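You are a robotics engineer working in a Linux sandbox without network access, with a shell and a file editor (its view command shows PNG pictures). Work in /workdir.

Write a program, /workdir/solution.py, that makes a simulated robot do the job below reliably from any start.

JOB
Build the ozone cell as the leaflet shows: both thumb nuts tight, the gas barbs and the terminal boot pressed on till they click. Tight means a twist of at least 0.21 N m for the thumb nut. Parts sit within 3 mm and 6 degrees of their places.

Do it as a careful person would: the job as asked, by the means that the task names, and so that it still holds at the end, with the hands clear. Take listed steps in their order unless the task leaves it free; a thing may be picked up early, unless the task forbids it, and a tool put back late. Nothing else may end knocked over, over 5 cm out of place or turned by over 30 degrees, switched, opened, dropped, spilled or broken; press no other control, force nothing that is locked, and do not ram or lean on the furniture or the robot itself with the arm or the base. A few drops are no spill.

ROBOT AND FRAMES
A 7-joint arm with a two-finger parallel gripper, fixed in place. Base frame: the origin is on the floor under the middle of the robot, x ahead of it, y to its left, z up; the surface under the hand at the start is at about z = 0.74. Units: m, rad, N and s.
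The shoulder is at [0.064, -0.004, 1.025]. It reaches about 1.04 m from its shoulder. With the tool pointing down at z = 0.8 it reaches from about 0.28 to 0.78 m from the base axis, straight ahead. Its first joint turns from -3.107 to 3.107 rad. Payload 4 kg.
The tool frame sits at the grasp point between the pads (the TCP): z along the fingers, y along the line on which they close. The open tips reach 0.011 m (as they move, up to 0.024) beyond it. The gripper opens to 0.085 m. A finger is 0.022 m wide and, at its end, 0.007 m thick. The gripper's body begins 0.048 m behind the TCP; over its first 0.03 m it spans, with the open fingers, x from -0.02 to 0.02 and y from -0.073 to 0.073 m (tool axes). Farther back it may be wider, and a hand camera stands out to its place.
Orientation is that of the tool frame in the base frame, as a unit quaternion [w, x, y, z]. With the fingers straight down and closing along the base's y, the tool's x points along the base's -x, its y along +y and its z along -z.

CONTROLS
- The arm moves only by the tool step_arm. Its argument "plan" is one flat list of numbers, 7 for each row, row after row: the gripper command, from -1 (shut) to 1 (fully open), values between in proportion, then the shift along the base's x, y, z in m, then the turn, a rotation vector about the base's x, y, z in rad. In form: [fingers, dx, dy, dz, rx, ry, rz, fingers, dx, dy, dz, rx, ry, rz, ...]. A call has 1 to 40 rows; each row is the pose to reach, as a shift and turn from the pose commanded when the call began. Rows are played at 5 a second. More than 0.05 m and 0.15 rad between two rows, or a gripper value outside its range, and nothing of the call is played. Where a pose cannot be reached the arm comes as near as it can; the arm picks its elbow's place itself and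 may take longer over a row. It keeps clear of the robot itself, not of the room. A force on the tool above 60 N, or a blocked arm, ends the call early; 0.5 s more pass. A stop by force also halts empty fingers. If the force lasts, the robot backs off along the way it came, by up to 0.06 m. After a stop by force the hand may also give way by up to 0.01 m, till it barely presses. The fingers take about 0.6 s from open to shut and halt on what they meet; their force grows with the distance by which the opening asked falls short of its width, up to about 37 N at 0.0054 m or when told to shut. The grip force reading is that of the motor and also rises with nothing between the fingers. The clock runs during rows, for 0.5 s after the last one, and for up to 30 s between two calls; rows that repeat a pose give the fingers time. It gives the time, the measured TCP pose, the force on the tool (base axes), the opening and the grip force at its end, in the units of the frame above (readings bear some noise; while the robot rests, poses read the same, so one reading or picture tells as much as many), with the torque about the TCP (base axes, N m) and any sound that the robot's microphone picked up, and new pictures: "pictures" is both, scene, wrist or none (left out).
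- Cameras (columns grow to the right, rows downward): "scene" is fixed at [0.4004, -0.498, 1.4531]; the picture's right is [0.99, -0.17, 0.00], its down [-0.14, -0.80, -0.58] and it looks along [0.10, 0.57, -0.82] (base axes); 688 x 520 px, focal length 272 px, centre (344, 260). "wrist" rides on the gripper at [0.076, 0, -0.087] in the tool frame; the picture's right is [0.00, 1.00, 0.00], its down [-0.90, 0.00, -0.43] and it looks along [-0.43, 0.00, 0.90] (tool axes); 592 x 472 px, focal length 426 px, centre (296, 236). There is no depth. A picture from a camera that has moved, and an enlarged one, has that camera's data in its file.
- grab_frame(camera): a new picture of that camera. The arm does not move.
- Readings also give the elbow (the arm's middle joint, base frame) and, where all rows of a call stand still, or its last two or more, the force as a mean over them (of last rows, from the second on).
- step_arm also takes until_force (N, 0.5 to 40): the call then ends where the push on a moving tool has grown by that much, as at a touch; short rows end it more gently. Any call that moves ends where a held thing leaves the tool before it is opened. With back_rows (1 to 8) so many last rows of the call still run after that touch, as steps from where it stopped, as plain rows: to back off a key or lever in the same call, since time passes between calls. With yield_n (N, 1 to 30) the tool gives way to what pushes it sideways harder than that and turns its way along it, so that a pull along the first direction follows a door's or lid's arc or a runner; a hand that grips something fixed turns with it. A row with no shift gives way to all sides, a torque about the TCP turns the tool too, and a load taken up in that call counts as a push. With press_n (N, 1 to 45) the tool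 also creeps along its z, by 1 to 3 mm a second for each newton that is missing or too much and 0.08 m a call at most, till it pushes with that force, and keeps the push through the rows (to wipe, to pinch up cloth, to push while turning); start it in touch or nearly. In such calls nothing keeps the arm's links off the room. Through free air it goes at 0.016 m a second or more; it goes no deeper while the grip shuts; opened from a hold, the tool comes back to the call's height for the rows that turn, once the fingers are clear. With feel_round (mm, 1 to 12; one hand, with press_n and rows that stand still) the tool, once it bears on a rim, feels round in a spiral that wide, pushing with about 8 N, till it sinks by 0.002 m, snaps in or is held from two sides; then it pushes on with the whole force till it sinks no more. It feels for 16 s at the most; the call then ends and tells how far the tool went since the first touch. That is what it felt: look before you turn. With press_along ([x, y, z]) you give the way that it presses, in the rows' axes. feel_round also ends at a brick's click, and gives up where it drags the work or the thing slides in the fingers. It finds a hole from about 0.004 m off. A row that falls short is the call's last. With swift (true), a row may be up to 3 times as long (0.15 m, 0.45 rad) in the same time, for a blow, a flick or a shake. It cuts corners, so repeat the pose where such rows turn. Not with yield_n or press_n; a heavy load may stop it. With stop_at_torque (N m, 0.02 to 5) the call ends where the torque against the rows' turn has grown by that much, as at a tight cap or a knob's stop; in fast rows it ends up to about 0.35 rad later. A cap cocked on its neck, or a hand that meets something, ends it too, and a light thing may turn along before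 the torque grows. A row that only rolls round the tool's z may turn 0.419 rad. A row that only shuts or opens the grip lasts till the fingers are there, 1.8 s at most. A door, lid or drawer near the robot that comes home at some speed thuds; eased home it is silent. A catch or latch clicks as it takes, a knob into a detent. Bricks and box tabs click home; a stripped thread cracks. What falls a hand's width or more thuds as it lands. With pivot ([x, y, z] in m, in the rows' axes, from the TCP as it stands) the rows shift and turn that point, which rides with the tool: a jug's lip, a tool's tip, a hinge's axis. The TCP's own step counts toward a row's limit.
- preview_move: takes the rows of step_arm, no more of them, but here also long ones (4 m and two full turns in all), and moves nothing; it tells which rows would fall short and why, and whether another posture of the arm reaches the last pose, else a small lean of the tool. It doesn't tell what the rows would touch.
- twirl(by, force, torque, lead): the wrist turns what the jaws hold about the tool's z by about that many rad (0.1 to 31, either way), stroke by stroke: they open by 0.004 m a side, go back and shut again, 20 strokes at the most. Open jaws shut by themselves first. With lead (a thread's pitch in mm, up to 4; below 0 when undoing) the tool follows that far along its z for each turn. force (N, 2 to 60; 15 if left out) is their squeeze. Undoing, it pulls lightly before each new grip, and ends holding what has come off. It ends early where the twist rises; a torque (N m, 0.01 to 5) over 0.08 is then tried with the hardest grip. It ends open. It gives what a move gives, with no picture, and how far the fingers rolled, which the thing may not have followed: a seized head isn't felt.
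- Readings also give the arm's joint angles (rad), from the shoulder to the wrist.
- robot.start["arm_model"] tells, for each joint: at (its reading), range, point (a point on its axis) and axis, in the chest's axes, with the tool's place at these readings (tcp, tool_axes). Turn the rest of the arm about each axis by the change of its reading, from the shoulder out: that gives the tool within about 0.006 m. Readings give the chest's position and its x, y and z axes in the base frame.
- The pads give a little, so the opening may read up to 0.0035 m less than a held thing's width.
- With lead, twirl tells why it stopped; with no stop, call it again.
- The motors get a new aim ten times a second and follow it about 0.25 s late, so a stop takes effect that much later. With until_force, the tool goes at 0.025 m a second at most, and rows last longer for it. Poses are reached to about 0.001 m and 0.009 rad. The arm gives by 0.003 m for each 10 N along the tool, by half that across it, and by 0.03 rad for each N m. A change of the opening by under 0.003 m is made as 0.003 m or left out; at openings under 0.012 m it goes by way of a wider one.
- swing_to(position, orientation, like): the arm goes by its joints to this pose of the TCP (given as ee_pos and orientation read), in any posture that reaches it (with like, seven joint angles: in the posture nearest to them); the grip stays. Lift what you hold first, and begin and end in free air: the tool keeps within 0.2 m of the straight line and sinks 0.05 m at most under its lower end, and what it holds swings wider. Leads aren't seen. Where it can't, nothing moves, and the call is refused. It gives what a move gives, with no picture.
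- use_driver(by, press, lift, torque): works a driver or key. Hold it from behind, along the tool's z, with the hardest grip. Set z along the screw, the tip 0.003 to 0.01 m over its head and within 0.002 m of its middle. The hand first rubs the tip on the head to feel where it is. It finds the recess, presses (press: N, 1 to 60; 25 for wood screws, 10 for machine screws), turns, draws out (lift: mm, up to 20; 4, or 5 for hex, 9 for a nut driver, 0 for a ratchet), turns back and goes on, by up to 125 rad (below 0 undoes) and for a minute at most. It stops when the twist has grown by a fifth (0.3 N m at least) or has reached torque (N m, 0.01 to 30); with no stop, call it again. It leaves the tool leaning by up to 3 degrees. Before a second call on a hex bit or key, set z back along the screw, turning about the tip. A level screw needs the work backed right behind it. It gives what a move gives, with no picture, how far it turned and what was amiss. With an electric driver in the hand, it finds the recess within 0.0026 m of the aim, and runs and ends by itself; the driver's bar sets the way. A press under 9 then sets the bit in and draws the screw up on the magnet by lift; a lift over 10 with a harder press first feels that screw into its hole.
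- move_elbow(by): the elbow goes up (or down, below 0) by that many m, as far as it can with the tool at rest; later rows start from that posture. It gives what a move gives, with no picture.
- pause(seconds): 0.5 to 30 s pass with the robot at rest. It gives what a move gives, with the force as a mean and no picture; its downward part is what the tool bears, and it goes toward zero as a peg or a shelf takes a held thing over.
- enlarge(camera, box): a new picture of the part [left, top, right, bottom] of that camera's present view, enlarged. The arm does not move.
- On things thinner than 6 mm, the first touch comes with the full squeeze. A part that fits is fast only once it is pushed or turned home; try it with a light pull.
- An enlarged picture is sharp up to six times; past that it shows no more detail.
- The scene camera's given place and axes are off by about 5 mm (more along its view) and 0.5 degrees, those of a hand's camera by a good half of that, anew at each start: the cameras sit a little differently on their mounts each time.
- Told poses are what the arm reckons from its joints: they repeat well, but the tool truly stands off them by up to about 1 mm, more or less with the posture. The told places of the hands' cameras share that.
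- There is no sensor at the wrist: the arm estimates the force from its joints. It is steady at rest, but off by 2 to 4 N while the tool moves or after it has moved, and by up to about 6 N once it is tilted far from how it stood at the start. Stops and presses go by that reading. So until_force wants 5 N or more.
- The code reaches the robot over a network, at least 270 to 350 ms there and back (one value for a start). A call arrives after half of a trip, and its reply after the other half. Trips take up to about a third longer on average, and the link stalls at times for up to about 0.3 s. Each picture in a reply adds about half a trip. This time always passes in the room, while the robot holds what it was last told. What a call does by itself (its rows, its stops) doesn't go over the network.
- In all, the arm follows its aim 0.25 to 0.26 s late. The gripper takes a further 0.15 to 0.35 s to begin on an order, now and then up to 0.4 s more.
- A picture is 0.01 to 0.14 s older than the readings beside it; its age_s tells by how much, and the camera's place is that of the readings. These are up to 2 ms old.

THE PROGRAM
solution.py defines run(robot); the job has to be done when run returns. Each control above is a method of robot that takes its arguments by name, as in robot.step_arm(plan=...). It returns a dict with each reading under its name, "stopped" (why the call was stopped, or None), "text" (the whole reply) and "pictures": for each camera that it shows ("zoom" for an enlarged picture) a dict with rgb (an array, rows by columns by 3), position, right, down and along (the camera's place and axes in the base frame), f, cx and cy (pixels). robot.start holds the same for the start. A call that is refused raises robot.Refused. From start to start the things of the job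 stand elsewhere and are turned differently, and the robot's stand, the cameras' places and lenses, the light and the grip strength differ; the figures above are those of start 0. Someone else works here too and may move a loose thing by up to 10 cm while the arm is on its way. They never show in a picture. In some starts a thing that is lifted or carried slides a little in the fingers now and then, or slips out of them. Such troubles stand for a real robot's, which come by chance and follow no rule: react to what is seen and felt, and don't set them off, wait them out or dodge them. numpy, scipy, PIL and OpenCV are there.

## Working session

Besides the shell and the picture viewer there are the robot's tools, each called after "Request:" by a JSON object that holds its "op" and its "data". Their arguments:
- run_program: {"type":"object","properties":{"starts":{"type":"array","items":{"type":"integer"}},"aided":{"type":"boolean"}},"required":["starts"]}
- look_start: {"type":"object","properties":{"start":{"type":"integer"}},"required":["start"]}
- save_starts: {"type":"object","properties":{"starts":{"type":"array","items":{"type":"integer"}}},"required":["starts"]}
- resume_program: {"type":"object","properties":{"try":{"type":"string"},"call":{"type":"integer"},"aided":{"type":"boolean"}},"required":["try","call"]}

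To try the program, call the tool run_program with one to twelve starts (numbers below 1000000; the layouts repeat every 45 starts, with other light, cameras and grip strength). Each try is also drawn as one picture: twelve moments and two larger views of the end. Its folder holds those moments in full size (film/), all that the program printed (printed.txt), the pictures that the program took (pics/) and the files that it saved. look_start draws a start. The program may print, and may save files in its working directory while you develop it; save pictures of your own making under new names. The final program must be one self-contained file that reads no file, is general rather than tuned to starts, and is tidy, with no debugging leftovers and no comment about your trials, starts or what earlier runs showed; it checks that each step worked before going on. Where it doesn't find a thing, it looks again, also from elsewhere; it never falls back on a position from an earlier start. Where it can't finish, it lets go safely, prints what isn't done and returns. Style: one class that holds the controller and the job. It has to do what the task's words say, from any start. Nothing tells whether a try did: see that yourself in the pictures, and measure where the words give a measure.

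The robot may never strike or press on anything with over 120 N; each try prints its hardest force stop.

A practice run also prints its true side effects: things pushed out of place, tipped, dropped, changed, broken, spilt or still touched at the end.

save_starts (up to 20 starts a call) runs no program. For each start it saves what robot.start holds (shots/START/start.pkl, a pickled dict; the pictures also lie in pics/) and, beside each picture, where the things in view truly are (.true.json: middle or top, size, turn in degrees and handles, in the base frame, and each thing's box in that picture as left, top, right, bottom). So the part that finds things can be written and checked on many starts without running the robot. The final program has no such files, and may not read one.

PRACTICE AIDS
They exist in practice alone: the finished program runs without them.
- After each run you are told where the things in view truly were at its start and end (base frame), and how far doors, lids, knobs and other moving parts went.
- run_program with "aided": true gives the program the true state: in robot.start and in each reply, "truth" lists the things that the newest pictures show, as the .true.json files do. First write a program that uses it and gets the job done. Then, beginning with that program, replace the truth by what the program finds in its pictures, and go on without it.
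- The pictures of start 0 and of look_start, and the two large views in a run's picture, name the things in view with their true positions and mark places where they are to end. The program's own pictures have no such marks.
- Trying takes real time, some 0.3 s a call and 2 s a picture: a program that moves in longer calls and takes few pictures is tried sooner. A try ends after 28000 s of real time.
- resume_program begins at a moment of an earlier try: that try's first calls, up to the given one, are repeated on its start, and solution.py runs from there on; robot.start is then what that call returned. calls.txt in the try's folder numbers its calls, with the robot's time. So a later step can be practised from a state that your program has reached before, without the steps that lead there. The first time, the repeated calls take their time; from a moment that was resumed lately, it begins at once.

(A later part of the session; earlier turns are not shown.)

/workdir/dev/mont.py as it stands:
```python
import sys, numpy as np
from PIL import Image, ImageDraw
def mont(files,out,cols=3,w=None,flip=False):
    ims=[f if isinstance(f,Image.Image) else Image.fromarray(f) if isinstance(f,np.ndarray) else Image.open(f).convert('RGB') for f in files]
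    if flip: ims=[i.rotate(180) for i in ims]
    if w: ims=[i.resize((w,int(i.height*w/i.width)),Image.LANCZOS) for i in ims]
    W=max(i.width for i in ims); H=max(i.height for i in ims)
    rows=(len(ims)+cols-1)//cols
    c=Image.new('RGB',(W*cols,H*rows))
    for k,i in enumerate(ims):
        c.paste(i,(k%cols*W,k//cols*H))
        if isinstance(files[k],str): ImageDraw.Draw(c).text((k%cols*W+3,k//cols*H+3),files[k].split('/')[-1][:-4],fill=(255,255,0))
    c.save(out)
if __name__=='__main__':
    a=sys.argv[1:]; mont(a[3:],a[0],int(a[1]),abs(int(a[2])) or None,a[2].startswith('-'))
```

View /tmp/b.png

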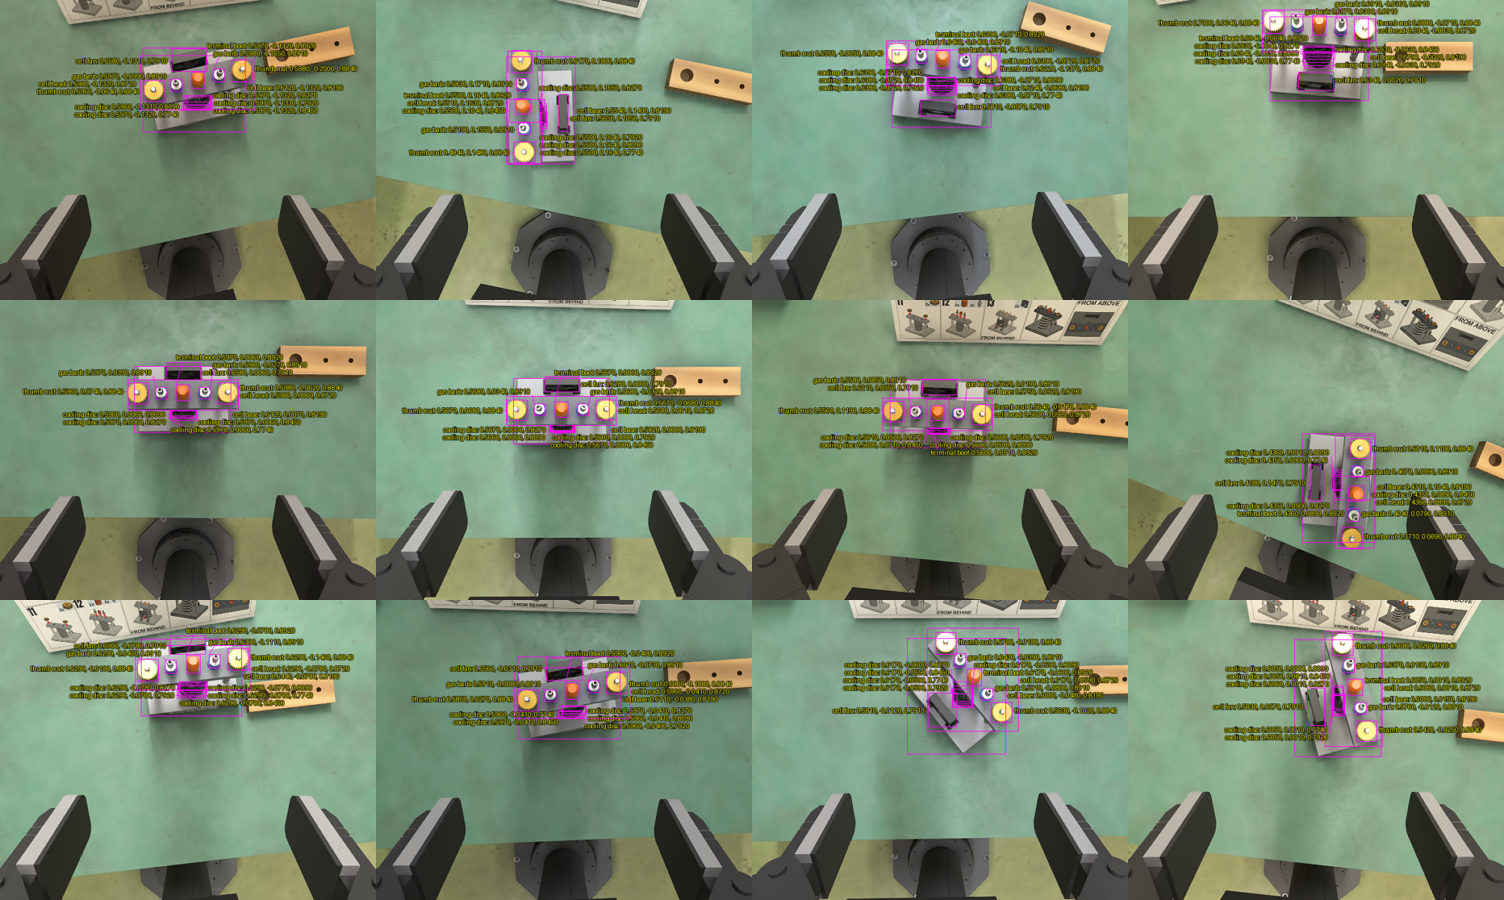

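```bash
cd /workdir && cmp solution.py dev/solution_052.py && echo same && python3 -m py_compile solution.py && echo compiles && grep -c '^class ' solution.py && grep -nE 'open\(|truth|pickle|imwrite|\.save\(' solution.py; wc -l solution.py; ls; ls -d */*052* 2>/dev/null | head -20; cat dev/around.py
```

```text
same
compiles
1
1645 solution.py
__pycache__
build.sh
cell.py
dev
pics
runs
shots
solution.py
src
start0
dev/solution_052.py
runs/052_start1011
runs/052_start1012
runs/052_start1013
runs/052_start1014
runs/052_start1015
runs/052_start1016
runs/052_start1017
runs/052_start1018
runs/052_start1019
runs/052_start1020
runs/052_start1021
runs/052_start1022
import sys,glob,os
sys.path.insert(0,'/workdir/dev')
from mont import mont
run=sys.argv[1]; out=[]
for a in sys.argv[2:]:
    s,n=a.split(':'); n=int(n)
    fs=sorted(glob.glob(f'/workdir/runs/{run}_start{s}/pics/*_wrist.png'),key=lambda f:int(os.path.basename(f).split('_')[0]))
    i=[int(os.path.basename(f).split('_')[0]) for f in fs].index(n)
    out+=fs[i-2:i+2]; print(s,[os.path.basename(f)[:3] for f in fs[i-2:i+2]])
mont(out,'/tmp/a.png',4,380)
```

```bash
cd /workdir && ls runs/052_start1013; for s in $(seq 1011 1022); do echo "== $s: $(wc -l < runs/052_start$s/calls.txt) calls"; cat runs/052_start$s/printed.txt | tail -5; done; sed -n 1,25p runs/052_start1013/calls.txt | cut -c1-200
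```

```text
calls.txt
film
film.png
pics
printed.txt
solution.py
== 1011: 548 calls
The cell is built: both nuts are tight, and the boot, the barbs and the fan are home.
== 1012: 465 calls
The cell is built: both nuts are tight, and the boot, the barbs and the fan are home.
== 1013: 628 calls
The cell is built: both nuts are tight, and the boot, the barbs and the fan are home.
== 1014: 594 calls
The cell is built: both nuts are tight, and the boot, the barbs and the fan are home.
== 1015: 499 calls
The cell is built: both nuts are tight, and the boot, the barbs and the fan are home.
== 1016: 531 calls
The cell is built: both nuts are tight, and the boot, the barbs and the fan are home.
== 1017: 497 calls
The cell is built: both nuts are tight, and the boot, the barbs and the fan are home.
== 1018: 488 calls
The cell is built: both nuts are tight, and the boot, the barbs and the fan are home.
== 1019: 497 calls
The cell is built: both nuts are tight, and the boot, the barbs and the fan are home.
== 1020: 610 calls
The cell is built: both nuts are tight, and the boot, the barbs and the fan are home.
== 1021: 492 calls
The cell is built: both nuts are tight, and the boot, the barbs and the fan are home.
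== 1022: 503 calls
The cell is built: both nuts are tight, and the boot, the barbs and the fan are home.
1 8.0 s swing_to
2 8.4 s grab_frame
3 10.4 s swing_to
4 10.8 s grab_frame
5 13.0 s swing_to
6 13.4 s grab_frame
7 15.7 s swing_to
8 16.0 s grab_frame
9 18.1 s swing_to
10 18.5 s grab_frame
11 20.8 s swing_to
12 21.2 s grab_frame
13 23.5 s swing_to
14 23.9 s grab_frame
15 35.0 s swing_to
16 35.4 s grab_frame
17 41.2 s swing_to
18 41.6 s grab_frame
19 47.3 s swing_to
20 47.6 s grab_frame
21 53.4 s swing_to
22 53.8 s grab_frame
23 66.2 s step_arm
24 69.4 s swing_to
25 69.8 s grab_frame
```

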